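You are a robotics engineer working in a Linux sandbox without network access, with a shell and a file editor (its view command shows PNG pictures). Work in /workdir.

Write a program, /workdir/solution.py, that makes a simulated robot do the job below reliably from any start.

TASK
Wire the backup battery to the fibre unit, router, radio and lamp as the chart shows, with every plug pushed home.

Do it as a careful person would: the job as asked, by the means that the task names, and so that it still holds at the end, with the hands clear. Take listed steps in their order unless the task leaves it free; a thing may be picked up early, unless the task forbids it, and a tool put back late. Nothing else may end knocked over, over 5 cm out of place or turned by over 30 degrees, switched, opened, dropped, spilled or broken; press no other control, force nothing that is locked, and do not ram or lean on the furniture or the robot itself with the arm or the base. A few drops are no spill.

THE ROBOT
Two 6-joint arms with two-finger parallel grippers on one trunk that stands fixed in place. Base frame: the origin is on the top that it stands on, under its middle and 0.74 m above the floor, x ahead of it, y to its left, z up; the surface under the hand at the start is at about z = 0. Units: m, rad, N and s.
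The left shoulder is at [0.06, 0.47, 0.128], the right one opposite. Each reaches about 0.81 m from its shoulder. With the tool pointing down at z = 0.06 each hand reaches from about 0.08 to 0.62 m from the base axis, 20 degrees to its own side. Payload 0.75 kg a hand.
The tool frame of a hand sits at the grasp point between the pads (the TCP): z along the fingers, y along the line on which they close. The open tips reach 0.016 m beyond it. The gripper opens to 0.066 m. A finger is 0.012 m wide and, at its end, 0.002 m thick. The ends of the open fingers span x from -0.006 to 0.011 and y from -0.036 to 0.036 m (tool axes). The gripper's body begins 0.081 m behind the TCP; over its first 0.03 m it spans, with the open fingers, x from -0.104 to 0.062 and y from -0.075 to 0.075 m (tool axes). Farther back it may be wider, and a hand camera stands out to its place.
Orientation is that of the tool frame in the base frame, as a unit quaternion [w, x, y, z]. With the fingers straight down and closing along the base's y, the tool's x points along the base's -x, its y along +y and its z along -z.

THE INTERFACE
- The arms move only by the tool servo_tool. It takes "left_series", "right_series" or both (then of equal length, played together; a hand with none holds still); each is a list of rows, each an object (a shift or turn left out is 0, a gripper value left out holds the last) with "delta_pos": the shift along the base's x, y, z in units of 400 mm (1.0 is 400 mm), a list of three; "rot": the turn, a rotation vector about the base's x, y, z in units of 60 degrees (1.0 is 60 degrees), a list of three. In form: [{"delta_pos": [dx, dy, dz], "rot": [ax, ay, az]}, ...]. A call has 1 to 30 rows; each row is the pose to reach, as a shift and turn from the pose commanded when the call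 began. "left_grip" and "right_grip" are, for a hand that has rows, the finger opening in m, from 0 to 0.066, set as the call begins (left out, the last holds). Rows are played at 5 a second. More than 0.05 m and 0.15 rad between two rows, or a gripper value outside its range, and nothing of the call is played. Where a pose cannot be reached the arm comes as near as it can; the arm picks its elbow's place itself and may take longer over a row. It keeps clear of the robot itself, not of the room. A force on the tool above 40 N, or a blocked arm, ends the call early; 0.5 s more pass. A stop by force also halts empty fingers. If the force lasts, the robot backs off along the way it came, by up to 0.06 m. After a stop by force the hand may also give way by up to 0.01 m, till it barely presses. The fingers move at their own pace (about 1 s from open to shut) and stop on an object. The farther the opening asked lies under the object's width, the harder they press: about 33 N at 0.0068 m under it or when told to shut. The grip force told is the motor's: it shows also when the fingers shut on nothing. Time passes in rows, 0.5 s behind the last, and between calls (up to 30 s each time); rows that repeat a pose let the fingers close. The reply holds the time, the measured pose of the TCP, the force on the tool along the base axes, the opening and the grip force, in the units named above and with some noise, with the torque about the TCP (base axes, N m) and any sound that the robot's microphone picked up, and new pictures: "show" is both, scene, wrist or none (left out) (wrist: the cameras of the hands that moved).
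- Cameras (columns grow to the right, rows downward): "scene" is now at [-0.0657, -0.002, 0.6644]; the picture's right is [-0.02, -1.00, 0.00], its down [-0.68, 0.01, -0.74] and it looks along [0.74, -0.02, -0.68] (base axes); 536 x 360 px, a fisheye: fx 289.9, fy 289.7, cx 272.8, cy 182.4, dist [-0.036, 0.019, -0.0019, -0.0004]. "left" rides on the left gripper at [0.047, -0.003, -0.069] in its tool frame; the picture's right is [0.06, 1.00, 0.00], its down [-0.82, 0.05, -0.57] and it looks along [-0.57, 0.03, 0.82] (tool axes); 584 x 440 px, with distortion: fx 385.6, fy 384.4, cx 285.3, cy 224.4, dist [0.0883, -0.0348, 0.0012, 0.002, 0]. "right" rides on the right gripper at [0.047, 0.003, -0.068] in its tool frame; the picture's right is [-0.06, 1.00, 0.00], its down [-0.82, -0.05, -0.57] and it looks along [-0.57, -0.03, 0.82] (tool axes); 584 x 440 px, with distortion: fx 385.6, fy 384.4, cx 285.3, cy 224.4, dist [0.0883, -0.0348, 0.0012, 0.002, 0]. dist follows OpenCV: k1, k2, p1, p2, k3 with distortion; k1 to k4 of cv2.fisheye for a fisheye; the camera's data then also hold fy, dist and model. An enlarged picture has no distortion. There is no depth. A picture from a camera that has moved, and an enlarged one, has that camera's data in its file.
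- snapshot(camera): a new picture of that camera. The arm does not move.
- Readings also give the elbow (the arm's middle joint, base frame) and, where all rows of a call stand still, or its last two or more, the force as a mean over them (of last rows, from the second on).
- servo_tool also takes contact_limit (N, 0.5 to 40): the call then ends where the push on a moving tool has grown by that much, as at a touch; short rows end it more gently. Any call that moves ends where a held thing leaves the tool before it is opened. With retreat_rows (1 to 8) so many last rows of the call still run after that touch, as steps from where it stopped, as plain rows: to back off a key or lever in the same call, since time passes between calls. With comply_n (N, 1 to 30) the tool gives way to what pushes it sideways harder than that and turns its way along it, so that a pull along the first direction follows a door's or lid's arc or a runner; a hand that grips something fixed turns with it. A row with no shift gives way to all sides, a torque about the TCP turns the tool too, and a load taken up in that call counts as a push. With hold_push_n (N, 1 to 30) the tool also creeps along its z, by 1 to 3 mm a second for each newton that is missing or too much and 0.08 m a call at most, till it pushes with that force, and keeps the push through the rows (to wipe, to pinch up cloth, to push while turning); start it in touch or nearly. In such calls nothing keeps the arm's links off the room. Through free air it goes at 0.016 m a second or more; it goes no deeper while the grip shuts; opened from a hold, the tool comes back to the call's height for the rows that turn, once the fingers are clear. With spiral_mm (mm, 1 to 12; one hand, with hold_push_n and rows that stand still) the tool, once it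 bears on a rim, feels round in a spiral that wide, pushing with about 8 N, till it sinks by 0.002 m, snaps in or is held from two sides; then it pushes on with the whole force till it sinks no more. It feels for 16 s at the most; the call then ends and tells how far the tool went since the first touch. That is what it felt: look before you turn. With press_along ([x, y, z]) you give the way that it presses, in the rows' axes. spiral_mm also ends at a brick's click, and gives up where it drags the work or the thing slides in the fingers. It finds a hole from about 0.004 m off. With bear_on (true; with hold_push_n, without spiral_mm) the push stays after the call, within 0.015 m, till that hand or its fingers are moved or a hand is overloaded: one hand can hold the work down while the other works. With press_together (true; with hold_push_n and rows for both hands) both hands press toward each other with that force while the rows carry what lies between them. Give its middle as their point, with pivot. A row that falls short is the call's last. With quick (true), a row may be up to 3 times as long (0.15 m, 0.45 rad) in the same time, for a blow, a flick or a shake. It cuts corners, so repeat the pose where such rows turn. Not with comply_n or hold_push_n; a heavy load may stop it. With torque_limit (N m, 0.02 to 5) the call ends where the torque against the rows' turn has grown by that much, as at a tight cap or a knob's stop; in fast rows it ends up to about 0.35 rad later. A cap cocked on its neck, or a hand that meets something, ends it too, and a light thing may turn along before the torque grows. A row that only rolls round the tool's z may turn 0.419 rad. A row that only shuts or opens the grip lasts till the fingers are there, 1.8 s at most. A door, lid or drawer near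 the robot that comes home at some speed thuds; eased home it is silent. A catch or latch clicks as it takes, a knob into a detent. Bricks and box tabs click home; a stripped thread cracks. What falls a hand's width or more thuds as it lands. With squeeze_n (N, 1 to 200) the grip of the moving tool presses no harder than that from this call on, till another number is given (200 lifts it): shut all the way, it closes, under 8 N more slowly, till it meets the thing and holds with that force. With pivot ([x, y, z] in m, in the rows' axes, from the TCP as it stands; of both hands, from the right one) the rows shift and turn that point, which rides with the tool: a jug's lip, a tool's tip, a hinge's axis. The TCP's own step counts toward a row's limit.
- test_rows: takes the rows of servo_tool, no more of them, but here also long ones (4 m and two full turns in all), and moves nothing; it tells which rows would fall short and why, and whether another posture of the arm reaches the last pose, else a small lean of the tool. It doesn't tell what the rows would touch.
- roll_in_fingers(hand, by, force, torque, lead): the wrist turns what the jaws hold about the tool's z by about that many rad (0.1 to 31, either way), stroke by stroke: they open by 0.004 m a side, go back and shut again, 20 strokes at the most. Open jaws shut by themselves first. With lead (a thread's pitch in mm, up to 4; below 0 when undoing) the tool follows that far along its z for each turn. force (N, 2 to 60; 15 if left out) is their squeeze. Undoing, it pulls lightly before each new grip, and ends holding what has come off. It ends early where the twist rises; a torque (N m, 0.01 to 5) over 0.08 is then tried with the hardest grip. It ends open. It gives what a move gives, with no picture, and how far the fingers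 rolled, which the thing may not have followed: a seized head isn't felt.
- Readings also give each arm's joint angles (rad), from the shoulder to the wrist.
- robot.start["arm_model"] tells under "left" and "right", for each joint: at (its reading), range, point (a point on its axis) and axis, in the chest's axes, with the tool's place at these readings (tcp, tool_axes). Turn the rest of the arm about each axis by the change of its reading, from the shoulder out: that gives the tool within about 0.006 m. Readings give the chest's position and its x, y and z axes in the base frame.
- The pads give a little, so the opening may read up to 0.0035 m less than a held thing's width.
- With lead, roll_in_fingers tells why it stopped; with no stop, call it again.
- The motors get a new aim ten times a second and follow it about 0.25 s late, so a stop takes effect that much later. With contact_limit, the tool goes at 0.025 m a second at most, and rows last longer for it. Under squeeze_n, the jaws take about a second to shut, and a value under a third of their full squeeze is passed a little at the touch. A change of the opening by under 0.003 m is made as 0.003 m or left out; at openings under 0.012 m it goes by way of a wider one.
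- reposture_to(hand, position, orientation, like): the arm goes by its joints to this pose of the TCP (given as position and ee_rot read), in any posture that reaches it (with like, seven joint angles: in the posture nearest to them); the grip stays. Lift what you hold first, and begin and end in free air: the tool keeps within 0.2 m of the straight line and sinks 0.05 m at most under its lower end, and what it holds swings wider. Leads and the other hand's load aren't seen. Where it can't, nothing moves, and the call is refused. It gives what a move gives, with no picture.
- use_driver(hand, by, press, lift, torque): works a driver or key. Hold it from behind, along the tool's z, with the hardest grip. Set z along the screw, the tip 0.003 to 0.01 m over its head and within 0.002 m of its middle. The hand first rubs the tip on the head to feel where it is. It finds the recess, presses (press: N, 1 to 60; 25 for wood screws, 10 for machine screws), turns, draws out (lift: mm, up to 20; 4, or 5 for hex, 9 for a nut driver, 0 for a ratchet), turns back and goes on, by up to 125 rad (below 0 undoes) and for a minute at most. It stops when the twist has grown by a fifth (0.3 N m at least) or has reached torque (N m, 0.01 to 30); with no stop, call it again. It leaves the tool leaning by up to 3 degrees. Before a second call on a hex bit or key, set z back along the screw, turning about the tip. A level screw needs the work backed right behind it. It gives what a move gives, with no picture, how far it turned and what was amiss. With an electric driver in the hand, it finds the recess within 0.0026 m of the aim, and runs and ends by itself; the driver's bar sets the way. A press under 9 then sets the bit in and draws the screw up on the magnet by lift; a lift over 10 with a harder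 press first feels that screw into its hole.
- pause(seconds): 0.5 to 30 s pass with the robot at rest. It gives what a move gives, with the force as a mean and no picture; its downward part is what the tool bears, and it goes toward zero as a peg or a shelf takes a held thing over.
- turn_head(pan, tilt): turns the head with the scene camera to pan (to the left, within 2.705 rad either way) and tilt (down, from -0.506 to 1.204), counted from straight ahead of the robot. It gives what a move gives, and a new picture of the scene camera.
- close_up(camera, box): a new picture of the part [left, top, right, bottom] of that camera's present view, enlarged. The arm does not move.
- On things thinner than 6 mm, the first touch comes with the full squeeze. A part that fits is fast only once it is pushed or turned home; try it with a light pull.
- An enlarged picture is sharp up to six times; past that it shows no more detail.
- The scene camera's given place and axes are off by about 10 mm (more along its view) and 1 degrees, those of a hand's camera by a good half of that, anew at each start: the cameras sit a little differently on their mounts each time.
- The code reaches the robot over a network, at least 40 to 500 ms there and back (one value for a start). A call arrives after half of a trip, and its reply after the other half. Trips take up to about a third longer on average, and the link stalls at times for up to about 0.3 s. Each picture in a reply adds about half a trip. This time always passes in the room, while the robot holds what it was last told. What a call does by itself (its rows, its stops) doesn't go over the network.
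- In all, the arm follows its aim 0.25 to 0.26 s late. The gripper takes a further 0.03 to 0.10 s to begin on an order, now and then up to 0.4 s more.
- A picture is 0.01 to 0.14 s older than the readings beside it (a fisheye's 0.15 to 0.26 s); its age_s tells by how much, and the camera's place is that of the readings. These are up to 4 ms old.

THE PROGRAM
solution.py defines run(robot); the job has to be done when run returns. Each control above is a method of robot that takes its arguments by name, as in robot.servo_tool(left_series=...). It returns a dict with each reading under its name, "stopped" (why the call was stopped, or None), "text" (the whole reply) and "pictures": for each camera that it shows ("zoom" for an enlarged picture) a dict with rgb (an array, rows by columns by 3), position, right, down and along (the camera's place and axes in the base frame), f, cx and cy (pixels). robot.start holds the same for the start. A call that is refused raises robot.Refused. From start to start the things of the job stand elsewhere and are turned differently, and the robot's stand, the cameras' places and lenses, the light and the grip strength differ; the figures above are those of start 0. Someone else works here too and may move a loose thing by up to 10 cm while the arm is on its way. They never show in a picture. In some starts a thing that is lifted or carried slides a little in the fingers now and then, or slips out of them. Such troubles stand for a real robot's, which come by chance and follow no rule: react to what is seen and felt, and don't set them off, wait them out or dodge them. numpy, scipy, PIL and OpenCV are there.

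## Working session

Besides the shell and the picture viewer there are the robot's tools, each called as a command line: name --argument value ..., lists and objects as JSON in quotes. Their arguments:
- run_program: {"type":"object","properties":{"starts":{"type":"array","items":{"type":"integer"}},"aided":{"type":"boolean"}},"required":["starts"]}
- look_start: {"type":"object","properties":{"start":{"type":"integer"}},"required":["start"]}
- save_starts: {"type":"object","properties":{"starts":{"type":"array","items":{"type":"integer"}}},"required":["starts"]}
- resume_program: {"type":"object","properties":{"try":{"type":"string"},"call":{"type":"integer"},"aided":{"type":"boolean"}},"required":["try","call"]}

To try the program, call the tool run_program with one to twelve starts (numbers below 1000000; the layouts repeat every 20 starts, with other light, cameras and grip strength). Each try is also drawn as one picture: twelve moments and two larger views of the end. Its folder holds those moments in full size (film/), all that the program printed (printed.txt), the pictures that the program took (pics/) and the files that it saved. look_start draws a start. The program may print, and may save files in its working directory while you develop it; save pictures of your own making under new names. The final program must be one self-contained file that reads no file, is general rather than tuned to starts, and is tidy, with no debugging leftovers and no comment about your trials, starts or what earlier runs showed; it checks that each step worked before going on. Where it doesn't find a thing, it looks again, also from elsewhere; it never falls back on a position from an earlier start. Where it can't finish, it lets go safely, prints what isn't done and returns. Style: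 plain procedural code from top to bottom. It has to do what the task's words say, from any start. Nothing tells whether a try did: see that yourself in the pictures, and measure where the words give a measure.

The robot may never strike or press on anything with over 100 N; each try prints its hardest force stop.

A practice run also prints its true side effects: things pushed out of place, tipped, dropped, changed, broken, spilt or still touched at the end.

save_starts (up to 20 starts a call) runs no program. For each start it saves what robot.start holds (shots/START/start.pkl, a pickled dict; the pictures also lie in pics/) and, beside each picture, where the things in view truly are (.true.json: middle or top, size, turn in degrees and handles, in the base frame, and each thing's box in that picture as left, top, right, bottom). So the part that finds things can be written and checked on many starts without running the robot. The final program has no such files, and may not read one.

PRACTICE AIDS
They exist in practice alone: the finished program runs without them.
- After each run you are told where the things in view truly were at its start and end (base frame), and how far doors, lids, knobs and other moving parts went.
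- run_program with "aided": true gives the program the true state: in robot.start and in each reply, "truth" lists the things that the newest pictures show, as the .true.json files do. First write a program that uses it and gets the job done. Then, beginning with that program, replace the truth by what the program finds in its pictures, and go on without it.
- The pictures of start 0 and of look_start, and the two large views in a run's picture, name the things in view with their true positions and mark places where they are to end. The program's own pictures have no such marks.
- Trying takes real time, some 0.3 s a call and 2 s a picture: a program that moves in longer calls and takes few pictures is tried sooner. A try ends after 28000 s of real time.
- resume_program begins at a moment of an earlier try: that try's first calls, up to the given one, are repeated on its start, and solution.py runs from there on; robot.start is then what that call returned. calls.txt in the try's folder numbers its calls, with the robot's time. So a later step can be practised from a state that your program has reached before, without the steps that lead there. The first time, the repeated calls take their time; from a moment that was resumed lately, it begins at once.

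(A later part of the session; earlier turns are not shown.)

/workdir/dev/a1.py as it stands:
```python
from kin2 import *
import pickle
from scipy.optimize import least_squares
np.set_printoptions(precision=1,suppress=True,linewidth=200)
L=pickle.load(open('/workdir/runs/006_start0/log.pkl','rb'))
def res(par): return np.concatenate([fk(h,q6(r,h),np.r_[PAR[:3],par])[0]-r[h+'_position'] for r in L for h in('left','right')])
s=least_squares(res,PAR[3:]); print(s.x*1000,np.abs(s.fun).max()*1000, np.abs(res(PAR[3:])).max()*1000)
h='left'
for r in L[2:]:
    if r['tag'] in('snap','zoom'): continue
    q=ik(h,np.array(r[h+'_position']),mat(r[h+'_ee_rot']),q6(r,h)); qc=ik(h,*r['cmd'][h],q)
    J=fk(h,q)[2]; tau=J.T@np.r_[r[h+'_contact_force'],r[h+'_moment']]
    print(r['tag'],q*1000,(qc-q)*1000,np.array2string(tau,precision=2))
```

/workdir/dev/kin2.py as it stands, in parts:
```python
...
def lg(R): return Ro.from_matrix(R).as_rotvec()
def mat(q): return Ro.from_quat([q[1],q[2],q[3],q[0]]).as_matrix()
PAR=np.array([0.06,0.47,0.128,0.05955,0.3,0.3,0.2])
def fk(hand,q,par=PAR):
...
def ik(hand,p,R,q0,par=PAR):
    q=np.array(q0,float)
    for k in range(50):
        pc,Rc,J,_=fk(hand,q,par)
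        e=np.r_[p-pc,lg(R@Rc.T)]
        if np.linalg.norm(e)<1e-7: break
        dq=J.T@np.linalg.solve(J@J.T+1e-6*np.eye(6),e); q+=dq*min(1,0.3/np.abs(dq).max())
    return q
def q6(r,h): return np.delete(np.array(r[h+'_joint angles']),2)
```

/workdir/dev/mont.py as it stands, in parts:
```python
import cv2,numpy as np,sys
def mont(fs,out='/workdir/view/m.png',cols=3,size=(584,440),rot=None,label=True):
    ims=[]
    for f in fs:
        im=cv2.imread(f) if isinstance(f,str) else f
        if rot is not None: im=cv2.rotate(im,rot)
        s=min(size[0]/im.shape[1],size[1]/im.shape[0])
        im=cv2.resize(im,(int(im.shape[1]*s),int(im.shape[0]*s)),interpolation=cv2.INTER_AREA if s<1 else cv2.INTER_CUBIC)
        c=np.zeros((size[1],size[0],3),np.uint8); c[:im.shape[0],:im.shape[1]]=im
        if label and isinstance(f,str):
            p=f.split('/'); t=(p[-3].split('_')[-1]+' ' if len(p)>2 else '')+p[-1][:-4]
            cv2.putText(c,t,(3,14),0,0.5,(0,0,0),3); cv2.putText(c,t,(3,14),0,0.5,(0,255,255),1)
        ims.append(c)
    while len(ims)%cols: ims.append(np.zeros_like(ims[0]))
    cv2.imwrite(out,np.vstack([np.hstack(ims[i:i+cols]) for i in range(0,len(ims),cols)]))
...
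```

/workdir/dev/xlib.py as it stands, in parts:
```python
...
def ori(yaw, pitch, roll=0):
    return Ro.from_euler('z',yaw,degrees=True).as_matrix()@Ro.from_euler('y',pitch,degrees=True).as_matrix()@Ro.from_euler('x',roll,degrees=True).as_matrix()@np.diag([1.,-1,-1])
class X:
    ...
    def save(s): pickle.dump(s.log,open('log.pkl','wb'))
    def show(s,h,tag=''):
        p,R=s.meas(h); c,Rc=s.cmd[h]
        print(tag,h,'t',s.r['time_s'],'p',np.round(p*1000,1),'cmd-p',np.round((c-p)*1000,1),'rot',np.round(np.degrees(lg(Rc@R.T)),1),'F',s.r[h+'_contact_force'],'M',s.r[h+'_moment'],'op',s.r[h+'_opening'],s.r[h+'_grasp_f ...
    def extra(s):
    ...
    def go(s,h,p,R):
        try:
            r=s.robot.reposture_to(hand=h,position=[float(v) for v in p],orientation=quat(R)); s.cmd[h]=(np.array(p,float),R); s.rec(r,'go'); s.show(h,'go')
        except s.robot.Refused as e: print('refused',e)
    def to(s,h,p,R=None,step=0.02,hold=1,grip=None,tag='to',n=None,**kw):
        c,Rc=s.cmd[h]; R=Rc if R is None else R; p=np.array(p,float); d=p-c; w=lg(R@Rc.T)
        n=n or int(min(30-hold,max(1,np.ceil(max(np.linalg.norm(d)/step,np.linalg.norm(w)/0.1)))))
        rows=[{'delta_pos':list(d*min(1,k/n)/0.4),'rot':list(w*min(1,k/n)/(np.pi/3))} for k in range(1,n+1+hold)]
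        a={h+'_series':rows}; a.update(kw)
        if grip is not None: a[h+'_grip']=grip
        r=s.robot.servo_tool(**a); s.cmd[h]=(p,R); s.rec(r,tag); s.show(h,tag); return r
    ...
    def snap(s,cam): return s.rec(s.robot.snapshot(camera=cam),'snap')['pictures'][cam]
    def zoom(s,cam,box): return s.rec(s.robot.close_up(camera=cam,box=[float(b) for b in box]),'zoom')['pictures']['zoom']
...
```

```bash
cd /workdir/dev; python3 -c "
import pickle
L=pickle.load(open('/workdir/runs/006_start0/log.pkl','rb'))
for i in (3,4,6,7): print({k:v for k,v in L[i].items() if k not in ('cmd',)})
"; sed -i "s/^def res/L=[r for r in L if 'left_joint angles' in r]\ndef res/" a1.py; python3 a1.py
```

```text
{'stopped': None, 'text': 'taken', 'taken': '', 'tag': 'snap', 'pics': {'left': {'position': array([0.462 , 0.0636, 0.115 ]), 'right': array([ 0.0567, -0.9979, -0.0284]), 'down': array([-0.6334, -0.0579,  0.7717]), 'along': array([-0.7717, -0.0257, -0.6354]), 'f': 385.6, 'cx': 285.3, 'cy': 224.4, 'fy': 384.4, 'dist': array([ 0.0883, -0.0348,  0.0012,  0.002 ,  0.    ]), 'model': 'radial', 'age_s': 0.026}}}
{'stopped': None, 'text': '5.85 times; it has an f, cx and cy of its own', '5.85 times; it has an f, cx and cy of its own': '', 'tag': 'zoom', 'pics': {'zoom': {'position': array([0.462 , 0.0636, 0.1151]), 'right': array([ 0.0567, -0.9979, -0.0282]), 'down': array([-0.6334, -0.0577,  0.7717]), 'along': array([-0.7717, -0.0259, -0.6354]), 'f': 2256.4, 'cx': 293.7, 'cy': 144.9, 'age_s': 0.023}}}
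{'stopped': None, 'text': "time_s: 9.9\nleft_position: [0.3989, 0.0614, 0.0619]\nleft_ee_rot: [-0.005, 0.991, -0.001, -0.134]\nleft_contact_force: [-12.9, 12.7, -1.9]\nleft_moment: [-0.12, -0.24, 0.03]\nleft_opening: 0.066\nleft_grasp_force: 0.0\nleft_joint angles: [0.81, 0.876, 0.0, 0.761, 0.187, 1.696, -2.328]\nleft_elbow: [0.245, 0.276, 0.2748]\nright_position: [0.4206, -0.2992, 0.1895]\nright_ee_rot: [0.008, 1.0, -0.002, -0.014]\nright_contact_force: [9.1, 4.7, 2.5]\nright_moment: [-0.13, 0.23, -0.02]\nright_opening: 0.066\nright_grasp_force: 0.0\nright_joint angles: [0.443, 0.159, 0.0, 1.497, -0.002, 1.515, -2.695]\nright_elbow: [0.156, -0.4241, 0.415]\nleft joints allow a turn about the tool's z of: [0.698, -5.236]\nchest position: [-0.0001, 0.0, 0.1282]\nchest axes: [[1.0, 0.0, 0.0], [0.0, 1.0, 0.0], [0.0, 0.0, 1.0]]\nhead pan, tilt: [-0.021, 0.744]", 'time_s': 9.9, 'left_position': [0.3989, 0.0614, 0.0619], 'left_ee_rot': [-0.005, 0.991, -0.001, -0.134], 'left_contact_force': [-12.9, 12.7, -1.9], 'left_moment': [-0.12, -0.24, 0.03], 'left_opening': 0.066, 'left_grasp_force': 0.0, 'left_joint angles': [0.81, 0.876, 0.0, 0.761, 0.187, 1.696, -2.328], 'left_elbow': [0.245, 0.276, 0.2748], 'right_position': [0.4206, -0.2992, 0.1895], 'right_ee_rot': [0.008, 1.0, -0.002, -0.014], 'right_contact_force': [9.1, 4.7, 2.5], 'right_moment': [-0.13, 0.23, -0.02], 'right_opening': 0.066, 'right_grasp_force': 0.0, 'right_joint angles': [0.443, 0.159, 0.0, 1.497, -0.002, 1.515, -2.695], 'right_elbow': [0.156, -0.4241, 0.415], "left joints allow a turn about the tool's z of": [0.698, -5.236], 'chest position': [-0.0001, 0.0, 0.1282], 'chest axes': [[1.0, 0.0, 0.0], [0.0, 1.0, 0.0], [0.0, 0.0, 1.0]], 'head pan, tilt': [-0.021, 0.744], 'tag': 'ax0', 'pics': {}}
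{'stopped': None, 'text': "time_s: 10.9\nleft_position: [0.4013, 0.0616, 0.0624]\nleft_ee_rot: [-0.006, 0.991, 0.0, -0.134]\nleft_contact_force: [-13.1, 13.3, -1.2]\nleft_moment: [-0.13, -0.19, 0.03]\nleft_opening: 0.066\nleft_grasp_force: 0.1\nleft_joint angles: [0.806, 0.883, 0.0, 0.745, 0.187, 1.705, -2.328]\nleft_elbow: [0.247, 0.2751, 0.2721]\nright_position: [0.4204, -0.2993, 0.1895]\nright_ee_rot: [0.007, 1.0, -0.002, -0.014]\nright_contact_force: [8.6, 4.7, 2.4]\nright_moment: [-0.12, 0.18, -0.01]\nright_opening: 0.066\nright_grasp_force: 0.0\nright_joint angles: [0.443, 0.159, 0.0, 1.499, -0.002, 1.515, -2.695]\nright_elbow: [0.156, -0.4241, 0.415]\nleft joints allow a turn about the tool's z of: [0.698, -5.236]\nchest position: [-0.0001, 0.0, 0.1282]\nchest axes: [[1.0, 0.0, 0.0], [0.0, 1.0, 0.0], [0.0, 0.0, 1.0]]\nhead pan, tilt: [-0.021, 0.744]", 'time_s': 10.9, 'left_position': [0.4013, 0.0616, 0.0624], 'left_ee_rot': [-0.006, 0.991, 0.0, -0.134], 'left_contact_force': [-13.1, 13.3, -1.2], 'left_moment': [-0.13, -0.19, 0.03], 'left_opening': 0.066, 'left_grasp_force': 0.1, 'left_joint angles': [0.806, 0.883, 0.0, 0.745, 0.187, 1.705, -2.328], 'left_elbow': [0.247, 0.2751, 0.2721], 'right_position': [0.4204, -0.2993, 0.1895], 'right_ee_rot': [0.007, 1.0, -0.002, -0.014], 'right_contact_force': [8.6, 4.7, 2.4], 'right_moment': [-0.12, 0.18, -0.01], 'right_opening': 0.066, 'right_grasp_force': 0.0, 'right_joint angles': [0.443, 0.159, 0.0, 1.499, -0.002, 1.515, -2.695], 'right_elbow': [0.156, -0.4241, 0.415], "left joints allow a turn about the tool's z of": [0.698, -5.236], 'chest position': [-0.0001, 0.0, 0.1282], 'chest axes': [[1.0, 0.0, 0.0], [0.0, 1.0, 0.0], [0.0, 0.0, 1.0]], 'head pan, tilt': [-0.021, 0.744], 'tag': 'ax0', 'pics': {'left': {'position': array([0.4649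, 0.0634, 0.1148]), 'right': array([ 0.0576, -0.9979, -0.0283]), 'down': array([-0.6331, -0.0585,  0.7718]), 'along': array([-0.772 , -0.0265, -0.6352]), 'f': 385.6, 'cx': 285.3, 'cy': 224.4, 'fy': 384.4, 'dist': array([ 0.0883, -0.0348,  0.0012,  0.002 ,  0.    ]), 'model': 'radial', 'age_s': 0.036}}}
[ 59.7 299.7 300.  199.3] 0.9954421741400834 1.1534040306388216
go [  808.9   869.6   771.5   185.1  1696.4 -2327.5] [ -0.8  -1.7 -24.    4.9  10.6   2.8] [ 0.45  1.79  3.93 -0.23  3.18  0.  ]
ax0 [  808.6   874.6   762.9   187.6  1697.2 -2329.4] [ -3.    2.  -32.    2.1  17.9   3.7] [ 0.94  1.95  4.09 -0.09  3.22 -0.  ]
ax0 [  805.7   885.3   740.9   186.2  1710.1 -2328. ] [ -2.7   0.3 -27.1   3.3  13.4   1.3] [ 0.78  1.64  4.   -0.08  3.39 -0.  ]
ax0 [  802.9   892.2   729.    186.   1715.2 -2327.9] [ -2.3   2.7 -33.1   3.4  17.    0.3] [ 0.67  1.77  4.   -0.15  3.33 -0.  ]
ax0 [  799.2   904.2   704.6   185.8  1728.  -2327.2] [ -1.1   0.4 -27.1   3.4  13.3  -1.2] [ 0.56  2.18  4.18 -0.17  3.37  0.04]
ax0 [  799.3   905.2   710.7   185.7  1723.8 -2328.1] [  1.2 -10.3 -14.7   3.6   8.4   0.6] [-0.02 -1.31 -1.38  0.08 -0.7   0.  ]
ax0 [  799.7   905.4   726.2   186.1  1716.5 -2325.9] [  3.4 -19.8 -12.5   3.4   7.   -0.8] [-0.61 -1.29 -3.13 -0.04 -2.66  0.  ]
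ax0 [  803.2   904.5   750.9   186.3  1703.9 -2327.8] [  2.4 -27.9 -20.    3.4  11.2   2.1] [-0.78 -1.36 -4.54  0.03 -4.14 -0.02]
ax0 [  805.3   902.1   759.2   188.1  1699.1 -2326.7] [  2.8 -34.3 -11.8   1.9   7.9   2. ] [-0.78  0.34 -2.32 -0.21 -2.8   0.02]
ax0 [  807.2   897.5   767.8   187.   1696.3 -2325.4] [  3.5 -38.1  -4.3   3.2   2.7   1.8] [-0.74 -0.96 -4.47  0.01 -4.26 -0.01]
ax0 [  810.4   885.    791.6   187.3  1684.8 -2326.3] [  2.8 -33.9 -12.5   3.3   6.6   3.9] [-0.91 -1.2  -4.54 -0.07 -4.09  0.01]
ax0 [  813.1   872.4   813.3   187.6  1672.4 -2325.7] [  2.7 -29.4 -19.2   3.3  11.5   4.4] [-0.59 -1.31 -4.66  0.06 -4.09 -0.01]
ax0 [  815.5   871.2   814.3   188.1  1672.2 -2323.3] [  2.9 -36.   -5.4   3.1   4.5   3.3] [-0.59 -0.62 -4.28  0.02 -4.08  0.02]
ax0 [  815.5   871.    813.7   188.1  1673.  -2323.1] [  0.3 -28.  -19.5   2.7  10.9   1.9] [ 0.25  2.02  0.84 -0.09 -0.37  0.02]
ax0 [  815.1   867.6   811.6   188.   1672.8 -2323. ] [ -1.9 -16.5 -32.6   2.6  18.5   0.6] [ 0.48  1.63  1.58 -0.07  0.61  0.01]
ax0 [  812.7   868.2   789.5   188.6  1684.6 -2324.3] [ -2.   -8.9 -26.    1.7  14.4   0.7] [ 0.12  1.45  3.17 -0.29  2.46  0.01]
ax0 [  811.    869.2   771.4   187.2  1694.5 -2321.4] [ -2.9  -1.4 -24.    2.8  12.4  -3.3] [ 0.15  1.3   3.71 -0.29  3.19  0.03]
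ax1 [  808.9   868.5   773.4   188.   1692.4 -2325.9] [-3.2 -9.6 -9.2  1.4  7.2 -2.7] [ 0.4   0.03  1.09  0.15  1.09 -0.02]
ax1 [  806.5   869.3   783.4   187.8  1693.6 -2329.2] [ -3.3 -19.   -2.9   1.   -1.   -3.3] [-0.06 -1.01 -2.26  0.27 -1.71  0.  ]
ax1 [  805.5   870.4   799.3   187.4  1688.3 -2332.3] [ -4.7 -28.5  -3.    0.7  -2.5  -4. ] [-0.46 -1.23 -3.1   0.14 -2.53 -0.  ]
ax1 [  801.5   870.5   813.2   185.4  1682.4 -2336.2] [ -3.2 -36.8  -1.5   2.1  -3.2  -3.9] [-0.78 -0.96 -4.39  0.12 -4.    0.02]
ax1 [  801.    869.5   807.2   186.4  1685.1 -2337.8] [ -0.2 -27.6 -10.9   1.8   0.6   1.5] [ 0.77  2.14  1.77  0.11  0.47 -0.03]
ax1 [  801.6   868.6   798.3   185.4  1687.4 -2334. ] [  1.6 -18.3 -17.8   3.4   5.1   1.5] [ 0.18  1.86  2.43 -0.15  1.38 -0.05]
ax1 [  804.3   868.5   773.8   184.4  1698.6 -2330.1] [ 1.4 -9.6 -9.6  5.   1.1  1.5] [ 0.02  1.67  3.79 -0.31  3.04 -0.02]
ax1 [  807.1   875.    760.2   185.1  1705.  -2326. ] [  1.   -7.2 -12.8   4.9   1.9   1.3] [ 0.33  1.6   4.07 -0.24  3.45 -0.02]
ax1 [  808.9   883.6   745.3   185.7  1711.  -2323. ] [  1.7  -6.6 -15.2   5.    3.5   2.3] [ 0.1   1.93  3.97 -0.34  3.16 -0.02]
ax1 [  810.3   893.6   726.8   186.2  1719.  -2320. ] [  2.7  -7.2 -14.6   5.2   3.4   3.3] [ 0.27  1.78  3.89 -0.29  3.21 -0.  ]
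ax1 [  815.2   903.4   707.1   185.9  1726.5 -2313.5] [  0.2  -7.2 -13.6   6.1   4.2   0.9] [ 0.49  1.99  3.96 -0.24  3.22 -0.02]
ax1 [  815.3   916.9   681.3   187.8  1739.8 -2310.8] [  2.4 -10.5  -7.3   4.9  -0.6   2.4] [ 0.74  1.66  3.58 -0.11  3.05 -0.01]
ax1 [  815.9   917.6   695.2   187.   1732.3 -2308.4] [ -0.5 -21.3  -1.7   5.1  -1.7  -4.2] [-0.42 -1.89 -2.67  0.06 -1.82  0.  ]
ax1 [  815.9   918.4   708.1   188.1  1725.9 -2312.2] [ -2.9 -32.    4.    3.3  -3.6  -4.5] [-0.45 -1.28 -3.24  0.09 -2.85 -0.01]
ax1 [  815.1   916.6   731.7   187.9  1716.1 -2316. ] [ -4.5 -39.6  -1.7   2.8  -1.6  -4.7] [-1.12 -1.02 -4.41 -0.06 -4.26  0.03]
ax1 [  812.7   909.    744.9   187.2  1711.  -2319.5] [ -4.6 -41.1   2.5   2.8  -4.1  -5.2] [-0.54 -0.97 -3.84  0.15 -3.66 -0.03]
ax2 [  813.1   907.4   746.3   186.   1712.6 -2319. ] [ -4.9 -40.1  -4.6   4.2   0.4  -4.5] [-0.74  1.33 -0.81 -0.23 -1.89  0.04]
ax2 [  812.5   906.4   745.6   187.3  1715.8 -2319. ] [ -4.3 -39.5  -9.7   3.    3.4  -3.3] [-0.02  1.53 -0.76  0.05 -1.95  0.02]
ax2 [  811.3   902.    740.2   187.   1723.  -2320.6] [ -3.2 -35.5 -10.3   3.5   2.4  -0.5] [-0.19  2.02  0.97 -0.21 -0.3  -0.01]
ax2 [  811.3   903.1   732.5   187.2  1729.5 -2319.4] [ -3.2 -36.9  -8.7   3.5   2.2  -0.5] [ 0.24  2.06  0.96 -0.04 -0.34 -0.  ]
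ax2 [  811.4   903.5   730.    187.1  1731.3 -2319. ] [ -3.2 -37.   -0.    3.4  -5.9  -2.1] [ 0.27  1.46  0.36  0.02 -0.55  0.  ]
ax2 [  810.7   902.5   733.8   188.1  1724.5 -2320.5] [ -2.6 -35.6   2.1   2.2  -5.3  -1.8] [-0.88 -1.46 -4.04  0.04 -3.57 -0.  ]
ax2 [  811.2   901.5   740.9   186.6  1716.9 -2321.3] [ -3.1 -34.2   0.8   3.6  -3.9  -2.2] [-0.34 -1.42 -3.93  0.23 -3.44  0.02]
ax2 [  810.5   900.5   747.1   187.9  1710.3 -2321.1] [ -2.4 -32.7   0.3   2.1  -3.4  -3.6] [-0.58 -1.2  -3.64  0.11 -3.23  0.02]
ax2 [  810.9   900.5   749.1   187.8  1705.6 -2321.4] [ -2.8 -32.1   3.9   2.   -4.7  -4.5] [-1.1  -0.99 -3.26 -0.12 -2.92  0.02]
ax2 [  810.9   900.7   749.3   187.7  1702.3 -2321.7] [ -2.7 -31.6   9.1   2.   -7.4  -5.3] [-0.29 -1.77 -3.33  0.22 -2.53  0.01]
ax2 [  810.3   900.5   763.6   188.8  1692.8 -2324.5] [ -2.2 -30.7   0.1   0.8  -3.8  -3.7] [-0.34 -1.31 -3.68  0.23 -3.17  0.02]
ax2 [  810.2   900.2   769.4   187.2  1686.  -2325.8] [ -2.  -29.6  -0.6   2.2  -2.9  -3.5] [-1.   -1.77 -3.64  0.03 -2.84  0.04]
ax2 [  810.2   898.4   772.2   187.2  1685.  -2326. ] [ -2.1 -28.6  -8.5   2.4   3.9  -2.2] [-0.2   0.77 -0.73 -0.04 -1.4  -0.01]
ax2 [  810.8   899.6   770.    187.4  1688.7 -2324.9] [ -2.7 -30.5 -11.6   2.3   6.2  -2.1] [-0.32  0.91 -0.62 -0.07 -1.39 -0.  ]
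ax2 [  809.8   898.2   767.7   188.6  1696.9 -2326.8] [ -1.7 -29.8 -14.7   1.2   4.    0.9] [ 0.37  2.36  1.39 -0.07 -0.04 -0.01]
ax2 [  810.7   897.5   761.    187.5  1702.6 -2324.7] [ -2.5 -29.7 -13.6   2.5   4.3   0. ] [0.68 2.09 1.67 0.08 0.43 0.01]
 [  809.9   896.6   756.5   188.8  1703.8 -2324.8] [ -1.8 -28.8  -9.1   1.2   3.1   0.2] [ 0.35  1.32  0.67  0.03 -0.18 -0.02]
 [  809.9   891.8   754.3   186.   1705.3 -2324.2] [ -1.7 -24.   -6.9   4.1   1.7  -0.5] [ 0.    0.01 -0.4   0.04 -0.48 -0.  ]
```

```bash
cd /workdir/dev; cat > a1.py <<'EOF'
from kin2 import *
import pickle
np.set_printoptions(precision=1,suppress=True,linewidth=200)
L=pickle.load(open('/workdir/runs/006_start0/log.pkl','rb'))
L=[r for r in L if 'left_joint angles' in r]
h='left'
par=PAR.copy(); par[-1]=0.1993
for r in L[2:]:
    q=q6(r,h); qc=ik(h,*r['cmd'][h],q,par)
    J=fk(h,q)[2]; tau=J[:3].T@np.r_[r[h+'_contact_force']]; tm=J[3:].T@np.r_[r[h+'_moment']]
    print(r['tag'],(q*1000).astype(int),(qc-q)*1000,np.array2string(tau[:3],precision=2),np.array2string(tm[3:],precision=2), (fk(h,q,par)[0]-r[h+'_position'])*1000)
EOF
python3 a1.py
```

```text
go [  810   869   775   185  1693 -2328] [ -1.6  -1.8 -24.2   5.   11.2   3. ] [0.47 1.93 4.07] [-0.07 -0.13  0.  ] [-0.3 -0.3 -0.1]
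ax0 [  810   876   761   187  1696 -2328] [ -4.2  -0.1 -26.7   2.7  16.3   2. ] [0.98 2.21 4.35] [-0.09 -0.25 -0.  ] [ 0.1 -0.8  0.4]
ax0 [  806   883   745   187  1705 -2328] [ -2.7   1.9 -27.7   2.5  15.6   1. ] [0.82 1.86 4.23] [-0.05 -0.23 -0.  ] [ 0.1 -0.4  0.7]
ax0 [  803   894   728   187  1716 -2328] [ -2.2   0.2 -28.3   2.3  13.3   0.1] [0.7  2.03 4.25] [-0.07 -0.25 -0.  ] [-0.  -0.2  0.1]
ax0 [  799   902   709   187  1724 -2328] [ -0.7   1.8 -27.6   2.1  14.4  -0.8] [0.64 2.4  4.42] [-0.05 -0.23  0.04] [ 0.1 -0.2  0.6]
ax0 [  799   904   714   187  1721 -2328] [  1.8  -9.8 -14.3   2.3   8.3   0.1] [-0.05 -1.44 -1.51] [-0.04  0.13  0.  ] [ 0.1 -0.1  0.4]
ax0 [  799   904   730   187  1714 -2328] [  4.3 -19.1 -12.7   2.5   6.6   1. ] [-0.65 -1.5  -3.34] [-0.06  0.21  0.  ] [0.2 0.2 0.4]
ax0 [  803   906   750   187  1703 -2328] [  2.8 -30.1 -15.7   2.7   9.3   2. ] [-0.85 -1.62 -4.8 ] [-0.02  0.26 -0.02] [ 0.3 -0.2  0.1]
ax0 [  806   901   761   187  1696 -2327] [  2.4 -33.8 -10.2   3.    8.2   2. ] [-0.77  0.33 -2.33] [-0.06  0.01  0.02] [ 0.3 -0.3  0.6]
ax0 [  808   895   773   187  1691 -2327] [  2.9 -36.2  -6.3   3.3   5.3   3.1] [-0.81 -1.17 -4.69] [-0.04  0.21 -0.01] [-0.1 -0.4  0.4]
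ax0 [  810   885   794   187  1682 -2327] [  3.5 -34.4 -11.8   3.5   6.7   4.3] [-0.95 -1.46 -4.79] [-0.08  0.24  0.01] [ 0.4  0.2 -0.1]
ax0 [  813   873   813   187  1672 -2327] [  3.1 -30.4 -15.7   3.9   9.2   5.5] [-0.65 -1.53 -4.88] [-0.08  0.23 -0.01] [0.4 0.  0.4]
ax0 [  817   871   815   187  1670 -2323] [  1.7 -36.2  -3.1   4.2   4.    2.7] [-0.66 -0.89 -4.56] [-0.08  0.27  0.02] [-0.1 -0.6  0.5]
ax0 [  817   869   817   187  1670 -2323] [ -0.9 -26.4 -19.7   3.9  11.2   1.5] [0.26 2.1  0.92] [-0.05 -0.08  0.02] [-0.3 -0.4  0.7]
ax0 [  815   869   810   187  1674 -2323] [ -1.5 -18.4 -27.8   3.5  14.7   0.3] [0.51 1.83 1.78] [-0.07 -0.2   0.01] [0.4 0.1 0.4]
ax0 [  813   867   791   187  1682 -2323] [ -2.1  -8.2 -24.3   3.3  14.3  -0.9] [0.16 1.66 3.39] [-0.07 -0.22  0.01] [ 0.5 -0.1  0.8]
ax0 [  812   867   775   187  1691 -2323] [ -3.6   0.2 -24.2   3.   13.2  -2. ] [0.22 1.52 3.95] [-0.06 -0.23  0.03] [-0.1 -0.4  0.8]
ax1 [  810   869   773   187  1691 -2327] [ -4.1 -10.6  -5.5   2.4   5.9  -1.9] [0.43 0.21 1.27] [ 0.08 -0.19 -0.02] [ 0.1 -0.5  0.4]
ax1 [  806   869   784   187  1693 -2330] [ -2.5 -19.2  -0.3   1.7  -3.1  -2.8] [-0.09 -1.3  -2.54] [0.09 0.28 0.  ] [0.5 0.3 0.7]
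ax1 [  806   869   803   187  1686 -2332] [ -5.  -27.5  -3.6   1.1  -2.9  -4.6] [-0.48 -1.4  -3.28] [ 0.05  0.16 -0.  ] [-0.1  0.   0.4]
ax1 [  801   869   815   185  1681 -2337] [ -2.5 -35.7  -0.3   2.5  -4.5  -3.4] [-0.78 -1.2  -4.64] [0.07 0.25 0.02] [0.4 0.2 0.9]
ax1 [  801   869   810   185  1682 -2337] [  0.  -27.5 -10.6   3.1   1.1   0.4] [0.79 2.38 2.01] [ 0.03 -0.23 -0.03] [0.4 0.2 0. ]
ax1 [  801   867   799   185  1686 -2335] [  2.5 -17.2 -15.3   3.7   3.9   2.2] [0.18 2.11 2.69] [ 0.04 -0.25 -0.05] [0.7 0.1 1.3]
ax1 [  803   867   777   185  1696 -2330] [ 2.9 -8.6 -9.5  4.4  0.9  1.1] [0.03 1.91 4.04] [-0.   -0.24 -0.02] [0.5 0.4 0.6]
ax1 [  808   873   766   185  1700 -2327] [  0.4  -5.8 -15.2   5.    4.2   2. ] [0.35 1.83 4.32] [-0.02 -0.22 -0.02] [-0.3 -0.2  0. ]
ax1 [  810   883   749   185  1707 -2323] [  0.8  -6.7 -15.5   5.6   4.7   2. ] [0.13 2.19 4.23] [-0.04 -0.25 -0.02] [-0.2 -0.3 -0.2]
ax1 [  812   894   730   185  1717 -2320] [  1.2  -8.3 -14.3   6.3   2.5   3. ] [0.31 2.06 4.17] [-0.07 -0.26 -0.  ] [-0.6 -0.2 -0.5]
ax1 [  815   904   707   187  1726 -2314] [ 0.6 -8.5 -9.8  5.   1.7  1.1] [0.5  2.26 4.23] [-0.08 -0.26 -0.02] [ 0.2 -0.1  0.4]
ax1 [  817   916   684   187  1737 -2311] [  1.  -10.4  -6.1   5.7  -0.8   2.2] [0.77 1.94 3.87] [-0.09 -0.27 -0.01] [-0.3 -0.5  0.3]
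ax1 [  817   918   696   187  1731 -2311] [ -1.4 -22.5   1.2   5.   -3.3  -1.9] [-0.47 -2.1  -2.87] [-0.02  0.2   0.  ] [-0.2 -0.4  0.2]
ax1 [  817   918   710   187  1724 -2313] [ -3.8 -32.3   5.7   4.3  -4.5  -4. ] [-0.51 -1.49 -3.46] [ 0.    0.22 -0.01] [-0.1 -0.3  0.3]
ax1 [  815   918   731   187  1716 -2318] [ -4.2 -41.7   2.5   3.6  -4.3  -3. ] [-1.13 -1.32 -4.7 ] [0.02 0.28 0.03] [0.4 0.1 0.1]
ax1 [  813   908   750   187  1707 -2321] [ -4.6 -40.8   0.8   3.   -2.8  -4. ] [-0.58 -1.12 -4.  ] [ 0.07  0.15 -0.03] [-0.1  0.1 -0.3]
ax2 [  813   906   750   187  1709 -2321] [ -4.6 -39.3  -4.9   3.1   1.2  -2.8] [-0.64  1.58 -0.56] [ 0.03 -0.27  0.04] [ 0.1 -0.2  0.4]
ax2 [  813   904   750   187  1712 -2321] [ -4.6 -37.8 -10.6   3.3   4.4  -1.6] [ 0.05  1.78 -0.51] [ 0.06 -0.26  0.02] [-0.  -0.1  0.6]
ax2 [  812   902   742   187  1723 -2321] [ -3.6 -36.2  -8.5   3.5  -0.4  -0.4] [-0.15  2.26  1.21] [ 0.01 -0.24 -0.01] [-0.3  0.   0.2]
ax2 [  812   901   737   187  1726 -2321] [ -3.6 -35.5  -9.6   3.7   2.8   0.8] [0.29 2.3  1.2 ] [ 0.03 -0.25 -0.  ] [-0.1 -0.2  0.5]
ax2 [  812   901   737   187  1726 -2321] [ -3.6 -35.2  -3.5   3.5  -3.4  -0.4] [0.28 1.5  0.4 ] [-0.   -0.04  0.  ] [-0.2 -0.1 -0. ]
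ax2 [  812   901   738   187  1721 -2321] [ -3.6 -34.8   1.4   3.3  -4.6  -1.6] [-0.92 -1.68 -4.27] [ 0.05  0.21 -0.  ] [-0.2 -0.2  0.2]
ax2 [  812   901   744   187  1714 -2321] [ -3.6 -34.3   1.1   3.1  -3.8  -2.8] [-0.37 -1.68 -4.19] [0.04 0.25 0.02] [-0.2 -0.3  0. ]
ax2 [  812   901   749   187  1709 -2321] [ -3.6 -33.8   1.8   3.   -4.8  -4. ] [-0.61 -1.46 -3.89] [0.03 0.25 0.02] [-0.4 -0.3 -0.2]
ax2 [  812   901   750   187  1703 -2323] [ -3.6 -33.1   6.3   2.8  -4.9  -3.1] [-1.13 -1.24 -3.51] [0.03 0.25 0.02] [ 0.  -0.5  0. ]
ax2 [  812   901   752   187  1700 -2323] [ -3.6 -32.5   9.7   2.7  -7.8  -4.3] [-0.33 -2.02 -3.58] [0.03 0.24 0.01] [-0.3 -0.2 -0.3]
ax2 [  812   901   766   187  1691 -2325] [ -3.6 -31.7   0.9   2.6  -4.7  -3.4] [-0.37 -1.58 -3.95] [0.05 0.25 0.02] [-0.4 -0.2 -0.4]
ax2 [  812   901   771   187  1684 -2327] [ -3.6 -30.9   1.    2.4  -3.5  -2.6] [-1.   -2.   -3.87] [0.07 0.21 0.04] [-0.5 -0.6 -0.2]
ax2 [  812   899   773   187  1684 -2327] [ -3.6 -29.7  -6.1   2.6   2.3  -1.4] [-0.17  0.98 -0.52] [ 0.03 -0.22 -0.01] [-0.5 -0.6  0.1]
ax2 [  812   899   773   187  1688 -2327] [ -3.6 -30.5 -11.3   2.7   4.2  -0.3] [-0.26  1.16 -0.36] [ 0.05 -0.27 -0.  ] [-0.6 -0.   0.2]
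ax2 [  810   897   768   187  1695 -2327] [ -1.6 -29.1 -11.7   2.8   3.1   0.9] [0.4  2.58 1.61] [-0.01 -0.22 -0.01] [ 0.6 -0.1  1.1]
ax2 [  810   897   763   187  1700 -2327] [ -1.6 -29.8 -12.2   3.    4.2   2. ] [0.74 2.34 1.92] [ 0.02 -0.25  0.01] [0.6 0.2 0.3]
 [  810   895   759   187  1702 -2327] [ -1.6 -27.8  -8.2   3.    2.2   2. ] [0.37 1.54 0.88] [ 0.01 -0.21 -0.02] [0.4 0.2 0.8]
 [  810   892   756   187  1703 -2327] [ -1.6 -24.8  -5.2   3.    1.2   2. ] [ 0.01  0.06 -0.34] [ 0.01 -0.06 -0.  ] [ 0.  -0.2  0.1]
```

```bash
cd /workdir; cat > dev/e2.py <<'EOF'
def run(robot):
    x=X(robot)
    x.go('right',(0.42,-0.3,0.2),ori(0,0))
    x.go('left',(0.43,0.15,0.2),ori(0,0))
    h='left'
    for p0 in [(0.39,0.06,0.08),(0.39,0.25,0.08)]:
        x.go(h,p0,ori(0,15))
        q0=ik(h,*x.cmd[h],q6(x.r,h))
        for j in range(6):
            q=q0.copy()
            st=[0.004,0.008,0.006,0.006,0.006,0.006][j]
            for sg in [1]*6+[-1]*12+[1]*6:
                q[j]+=sg*st
                p,R,_,_=fk(h,q)
                x.to(h,p,R,tag='j%d'%j)
    x.save()
EOF
cat dev/xlib.py dev/kin2.py dev/e2.py | sed 's/^PAR=.*/PAR=np.array([0.06,0.47,0.128,0.05955,0.3,0.3,0.1993])/; s/        print(tag,h/        if tag=="go": print(tag,h/' > solution.py; sed -i 's/^PAR=.*/PAR=np.array([0.06,0.47,0.128,0.05955,0.3,0.3,0.1993])/' dev/kin2.py
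```

```text
(no output)
```

run_program --starts '[0]'

```text
start 0: the program ran to its end; ended at 312 s after 292 calls; force stops 0; side effects: none; picture: runs/007_start0/film.png
truly, at the start (base frame, m): yellow lead middle [0.447, -0.094, 0.003]; yellow round plug middle [0.478, 0.149, 0.006], turned 7.0 degrees; yellow round plug middle [0.386, -0.333, 0.006], turned 170.0 degrees; blue lead middle [0.4, -0.004, 0.004]; blue round plug middle [0.407, 0.242, 0.006], turned 3.0 degrees; blue round plug middle [0.424, -0.248, 0.006], turned -162.0 degrees; white lead middle [0.516, -0.017, 0.003]; white flat plug middle [0.485, -0.26, 0.005], turned 173.0 degrees; white small flat plug middle [0.548, 0.226, 0.005], turned -7.0 degrees; orange lead middle [0.457, 0.096, 0.003]; orange flat plug middle [0.377, -0.128, 0.005], turned 148.0 degrees
truly, at the end (base frame, m): yellow lead middle [0.447, -0.094, 0.003]; yellow round plug middle [0.478, 0.149, 0.006], turned 7.0 degrees; yellow round plug middle [0.386, -0.333, 0.006], turned 170.0 degrees; blue lead middle [0.4, -0.004, 0.004]; blue round plug middle [0.407, 0.242, 0.006], turned 3.0 degrees; blue round plug middle [0.424, -0.248, 0.006], turned -162.0 degrees; white lead middle [0.516, -0.017, 0.003]; white flat plug middle [0.485, -0.26, 0.005], turned 173.0 degrees; white small flat plug middle [0.548, 0.226, 0.005], turned -7.0 degrees; orange lead middle [0.457, 0.096, 0.003]; orange flat plug middle [0.377, -0.128, 0.005], turned 148.0 degrees
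go right t 3.5 p [ 421.1 -298.8  189.3] cmd-p [-1.1 -1.2 10.7] rot [ 0.9 -1.6  0.2] F [12.2, 6.1, 2.6] M [-0.16, 0.22, 0.04] op 0.066 0.1  
go left t 6.9 p [429.  149.1 194.2] cmd-p [1.  0.9 5.8] rot [-0.6 -0.6 -0.1] F [-7.4, 5.3, -2.0] M [-0.16, -0.19, -0.02] op 0.066 0.1  
go left t 8.1 p [387.2  62.8  73. ] cmd-p [ 2.8 -2.8  7. ] rot [-1.  -0.5  0.1] F [-9.8, 11.0, -0.7] M [0.19, 0.09, -0.06] op 0.066 0.0  
go left t 161.8 p [388.1 250.4  68.1] cmd-p [ 1.9 -0.4 11.9] rot [-1.  -1.4 -0.2] F [9.9, -6.4, -1.3] M [0.05, 0.21, 0.01] op 0.066 0.0
```

```bash
cd /workdir/dev; python3 -c "import matplotlib; print(matplotlib.__version__)"; cat >> kin2.py <<'EOF'
def qfine(r,h,par=PAR):
    q0=q6(r,h); q=q0.copy(); p=np.array(r[h+'_position']); R=mat(r[h+'_ee_rot']); el=np.array(r[h+'_elbow'])
    for k in range(3):
        pc,Rc,J,P=fk(h,q,par)
        Je=np.zeros((3,6)); Je[:,0]=np.cross(J[3:,0],P[2]-P[0]); Je[:,1]=np.cross(J[3:,1],P[2]-P[1])
        A=np.vstack([J[:3]/1e-4,J[3:]/6e-4,Je/4e-4,np.eye(6)/5e-4])
        b=np.r_[(p-pc)/1e-4,lg(R@Rc.T)/6e-4,(el-P[2])/4e-4,(q0-q)/5e-4]
        q+=np.linalg.lstsq(A,b,rcond=None)[0]
    return q
EOF
cat > a2.py <<'EOF'
from kin2 import *
import pickle
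import matplotlib; matplotlib.use('Agg'); import matplotlib.pyplot as plt
L=pickle.load(open('/workdir/runs/007_start0/log.pkl','rb'))
L=[r for r in L if r['tag'].startswith('j')]
h='left'
Q=np.array([qfine(r,h) for r in L]); C=np.array([ik(h,*r['cmd'][h],q) for r,q in zip(L,Q)])
f,a=plt.subplots(6,2,figsize=(18,12))
n=len(L)//2
for k in range(2):
  for j in range(6):
    s=slice(k*n,(k+1)*n); a[j,k].plot((C[s,j]-C[k*n+n-1,j])*1000,'-'); a[j,k].plot((Q[s,j]-C[k*n+n-1,j])*1000,'.-');a[j,k].plot((C[s,j]-Q[s,j])*1000,'g-',lw=0.7); a[j,k].grid()
plt.tight_layout(); plt.savefig('/workdir/view/m.png',dpi=90)
EOF
python3 a2.py
```

```text
Traceback (most recent call last):
  File "<string>", line 1, in <module>
    import matplotlib; print(matplotlib.__version__)
    ^^^^^^^^^^^^^^^^^
ModuleNotFoundError: No module named 'matplotlib'
Traceback (most recent call last):
  File "/workdir/dev/a2.py", line 3, in <module>
    import matplotlib; matplotlib.use('Agg'); import matplotlib.pyplot as plt
    ^^^^^^^^^^^^^^^^^
ModuleNotFoundError: No module named 'matplotlib'
```

View /workdir/view/m.png

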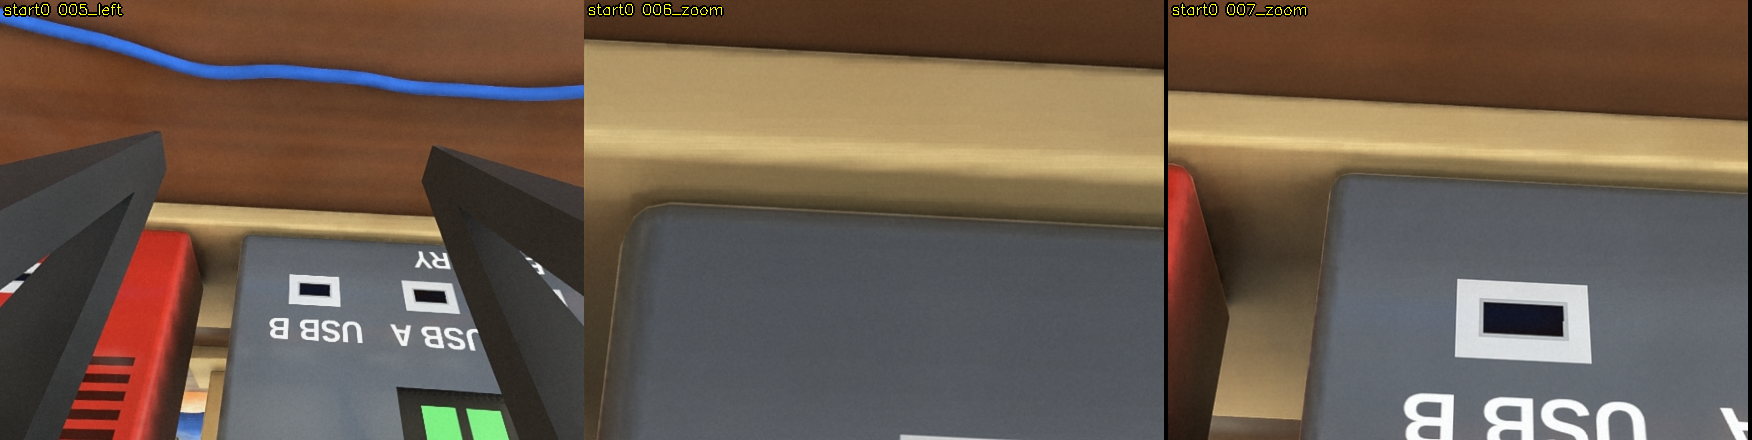

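```bash
cd /workdir/dev; cat > plot.py <<'EOF'
import cv2,numpy as np
COL=[(200,80,0),(0,0,220),(0,150,0),(180,0,180),(0,140,200),(90,90,90),(0,0,0)]
def panel(series,w=800,h=180,title='',scatter=False):
    im=np.full((h,w,3),255,np.uint8)
    S=[(np.arange(len(s)),np.asarray(s,float)) if not isinstance(s,tuple) else (np.asarray(s[0],float),np.asarray(s[1],float)) for s in series]
    x0=min(np.nanmin(s[0]) for s in S);x1=max(np.nanmax(s[0]) for s in S);y0=min(np.nanmin(s[1]) for s in S);y1=max(np.nanmax(s[1]) for s in S)
    x1+=1e-9;y1+=1e-9
    X=lambda x:(45+(x-x0)/(x1-x0)*(w-55)); Y=lambda y:(h-18-(y-y0)/(y1-y0)*(h-30))
    def ticks(a,b,n):
        st=10**np.floor(np.log10((b-a)/n)); st*= [k for k in (1,2,5,10) if (b-a)/(st*k)<=n*1.3][0]
        return np.arange(np.ceil(a/st),np.floor(b/st)+1)*st
    for t in ticks(y0,y1,7):
        cv2.line(im,(45,int(Y(t))),(w,int(Y(t))),(215,215,215) if t else (150,150,150)); cv2.putText(im,'%g'%round(t,6),(2,int(Y(t))+4),0,0.38,(0,0,0))
    for t in ticks(x0,x1,10):
        cv2.line(im,(int(X(t)),0),(int(X(t)),h-16),(225,225,225)); cv2.putText(im,'%g'%round(t,6),(int(X(t))-8,h-4),0,0.38,(0,0,0))
    for i,(x,y) in enumerate(S):
        ok=np.isfinite(x)&np.isfinite(y); P=np.c_[X(x[ok]),Y(y[ok])].astype(np.int32)
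        if not scatter: cv2.polylines(im,[P],False,COL[i%7],1,cv2.LINE_AA)
        for p in P: cv2.circle(im,tuple(int(v) for v in p),2 if scatter else 1,COL[i%7],-1)
    cv2.putText(im,title,(50,12),0,0.45,(0,0,0)); return im
def grid(P,cols,out='/workdir/view/m.png'):
    P=list(P)
    while len(P)%cols: P.append(np.full_like(P[0],255))
    cv2.imwrite(out,np.vstack([np.hstack(P[i:i+cols]) for i in range(0,len(P),cols)]))
EOF
cat > a2.py <<'EOF'
from kin2 import *
from plot import *
import pickle
L=pickle.load(open('/workdir/runs/007_start0/log.pkl','rb'))
L=[r for r in L if r['tag'].startswith('j')]
h='left'
Q=np.array([qfine(r,h) for r in L]); C=np.array([ik(h,*r['cmd'][h],q) for r,q in zip(L,Q)])
n=len(L)//2;P=[]
for j in range(6):
  for k in range(2):
    s=slice(k*n,(k+1)*n); P.append(panel([(C[s,j]-C[k*n+n-1,j])*1000,(Q[s,j]-C[k*n+n-1,j])*1000,(C[s,j]-Q[s,j])*1000],title='j%d'%j))
grid(P,2)
EOF
python3 a2.py
```

```text
(no output)
```

View /workdir/view/m.png

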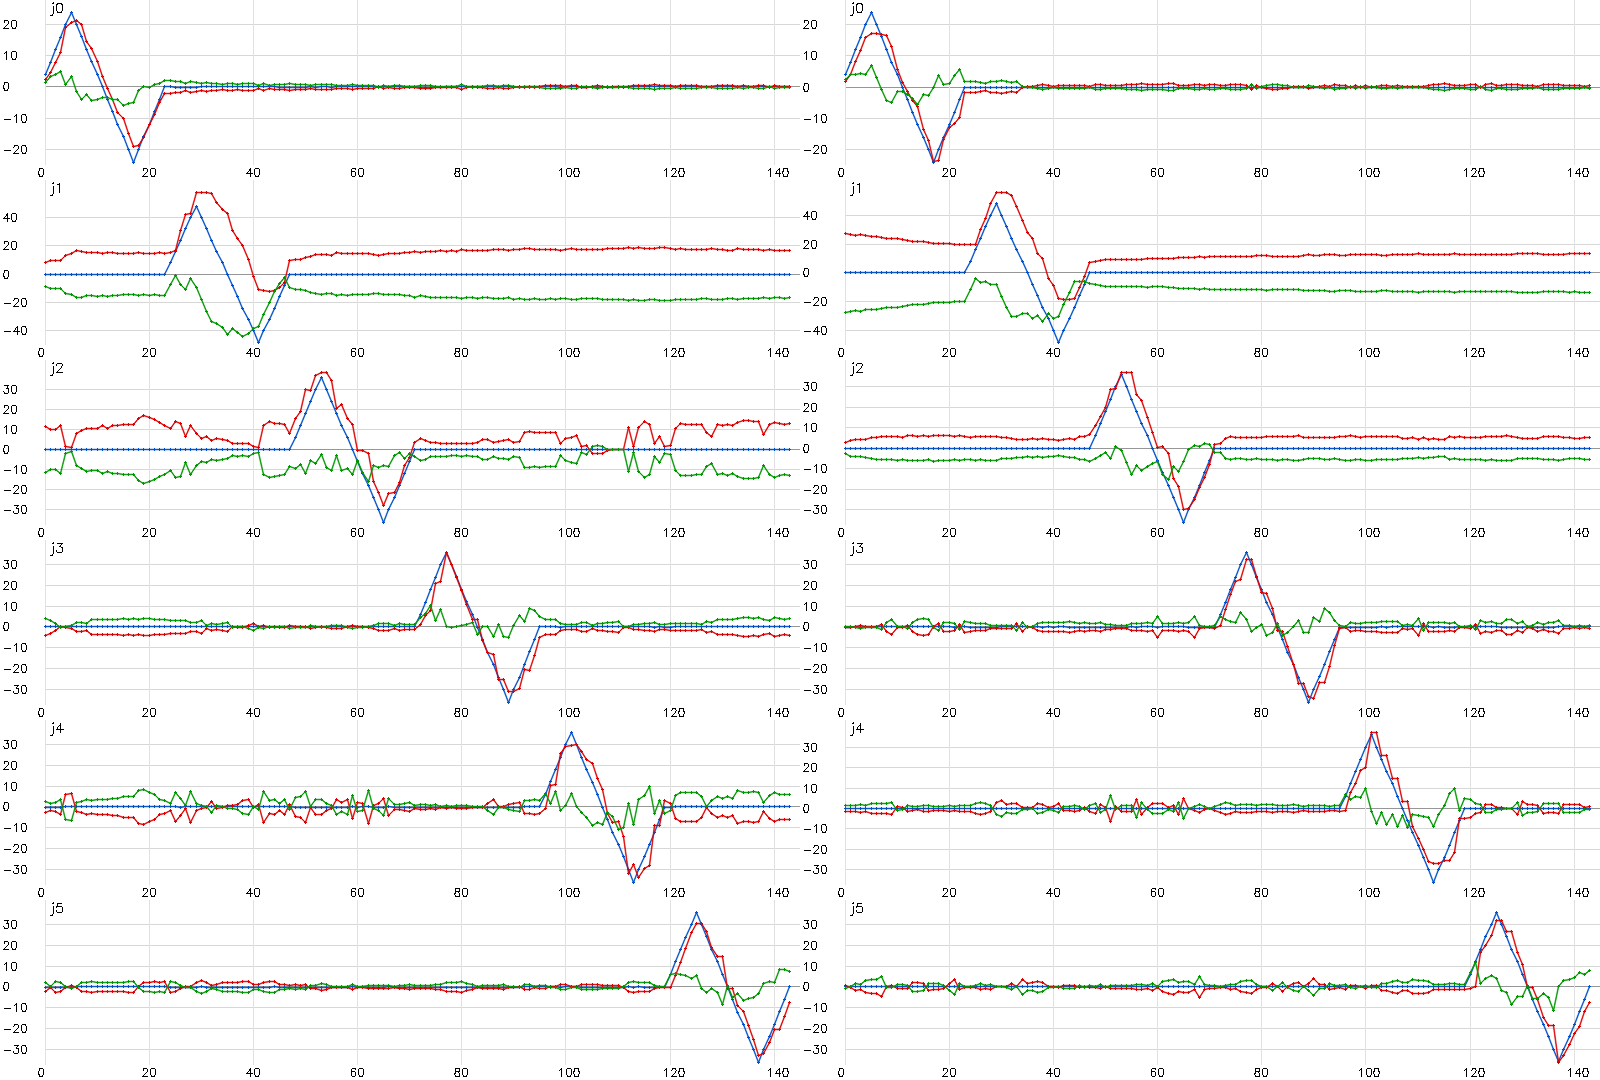

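```bash
cd /workdir; cat > dev/e3.py <<'EOF'
def run(robot):
    x=X(robot)
    x.go('right',(0.42,-0.33,0.2),ori(0,0))
    x.go('left',(0.43,0.33,0.2),ori(0,0))
    for h,s in (('left',1),('right',-1)):
        x.to(h,(0.45,s*0.30,0.12),ori(0,20)); x.snap(h)
        x.to(h,(0.45,s*0.22,0.12),ori(0,20)); x.snap(h)
        x.to(h,(0.42,s*0.14,0.12),ori(0,20)); x.snap(h)
        x.to(h,(0.40,s*0.08,0.12),ori(0,10)); x.snap(h)
        for y in (0.02,0.06,0.12,0.19,0.25,0.3):
            x.to(h,(0.37,s*y,0.075),ori(0,5)); x.snap(h)
            x.zoom(h,[170,130,400,304])
        x.to(h,(0.40,s*0.3,0.12),ori(0,0))
        x.to(h,(0.42,s*0.33,0.2),ori(0,0))
    x.zoom('scene',[90,190,290,340]); x.zoom('scene',[260,190,460,340])
    x.save()
EOF
cat dev/xlib.py dev/kin2.py dev/e3.py | sed 's/        print(tag,h/        if tag=="go": print(tag,h/' > solution.py
```

```text
(no output)
```

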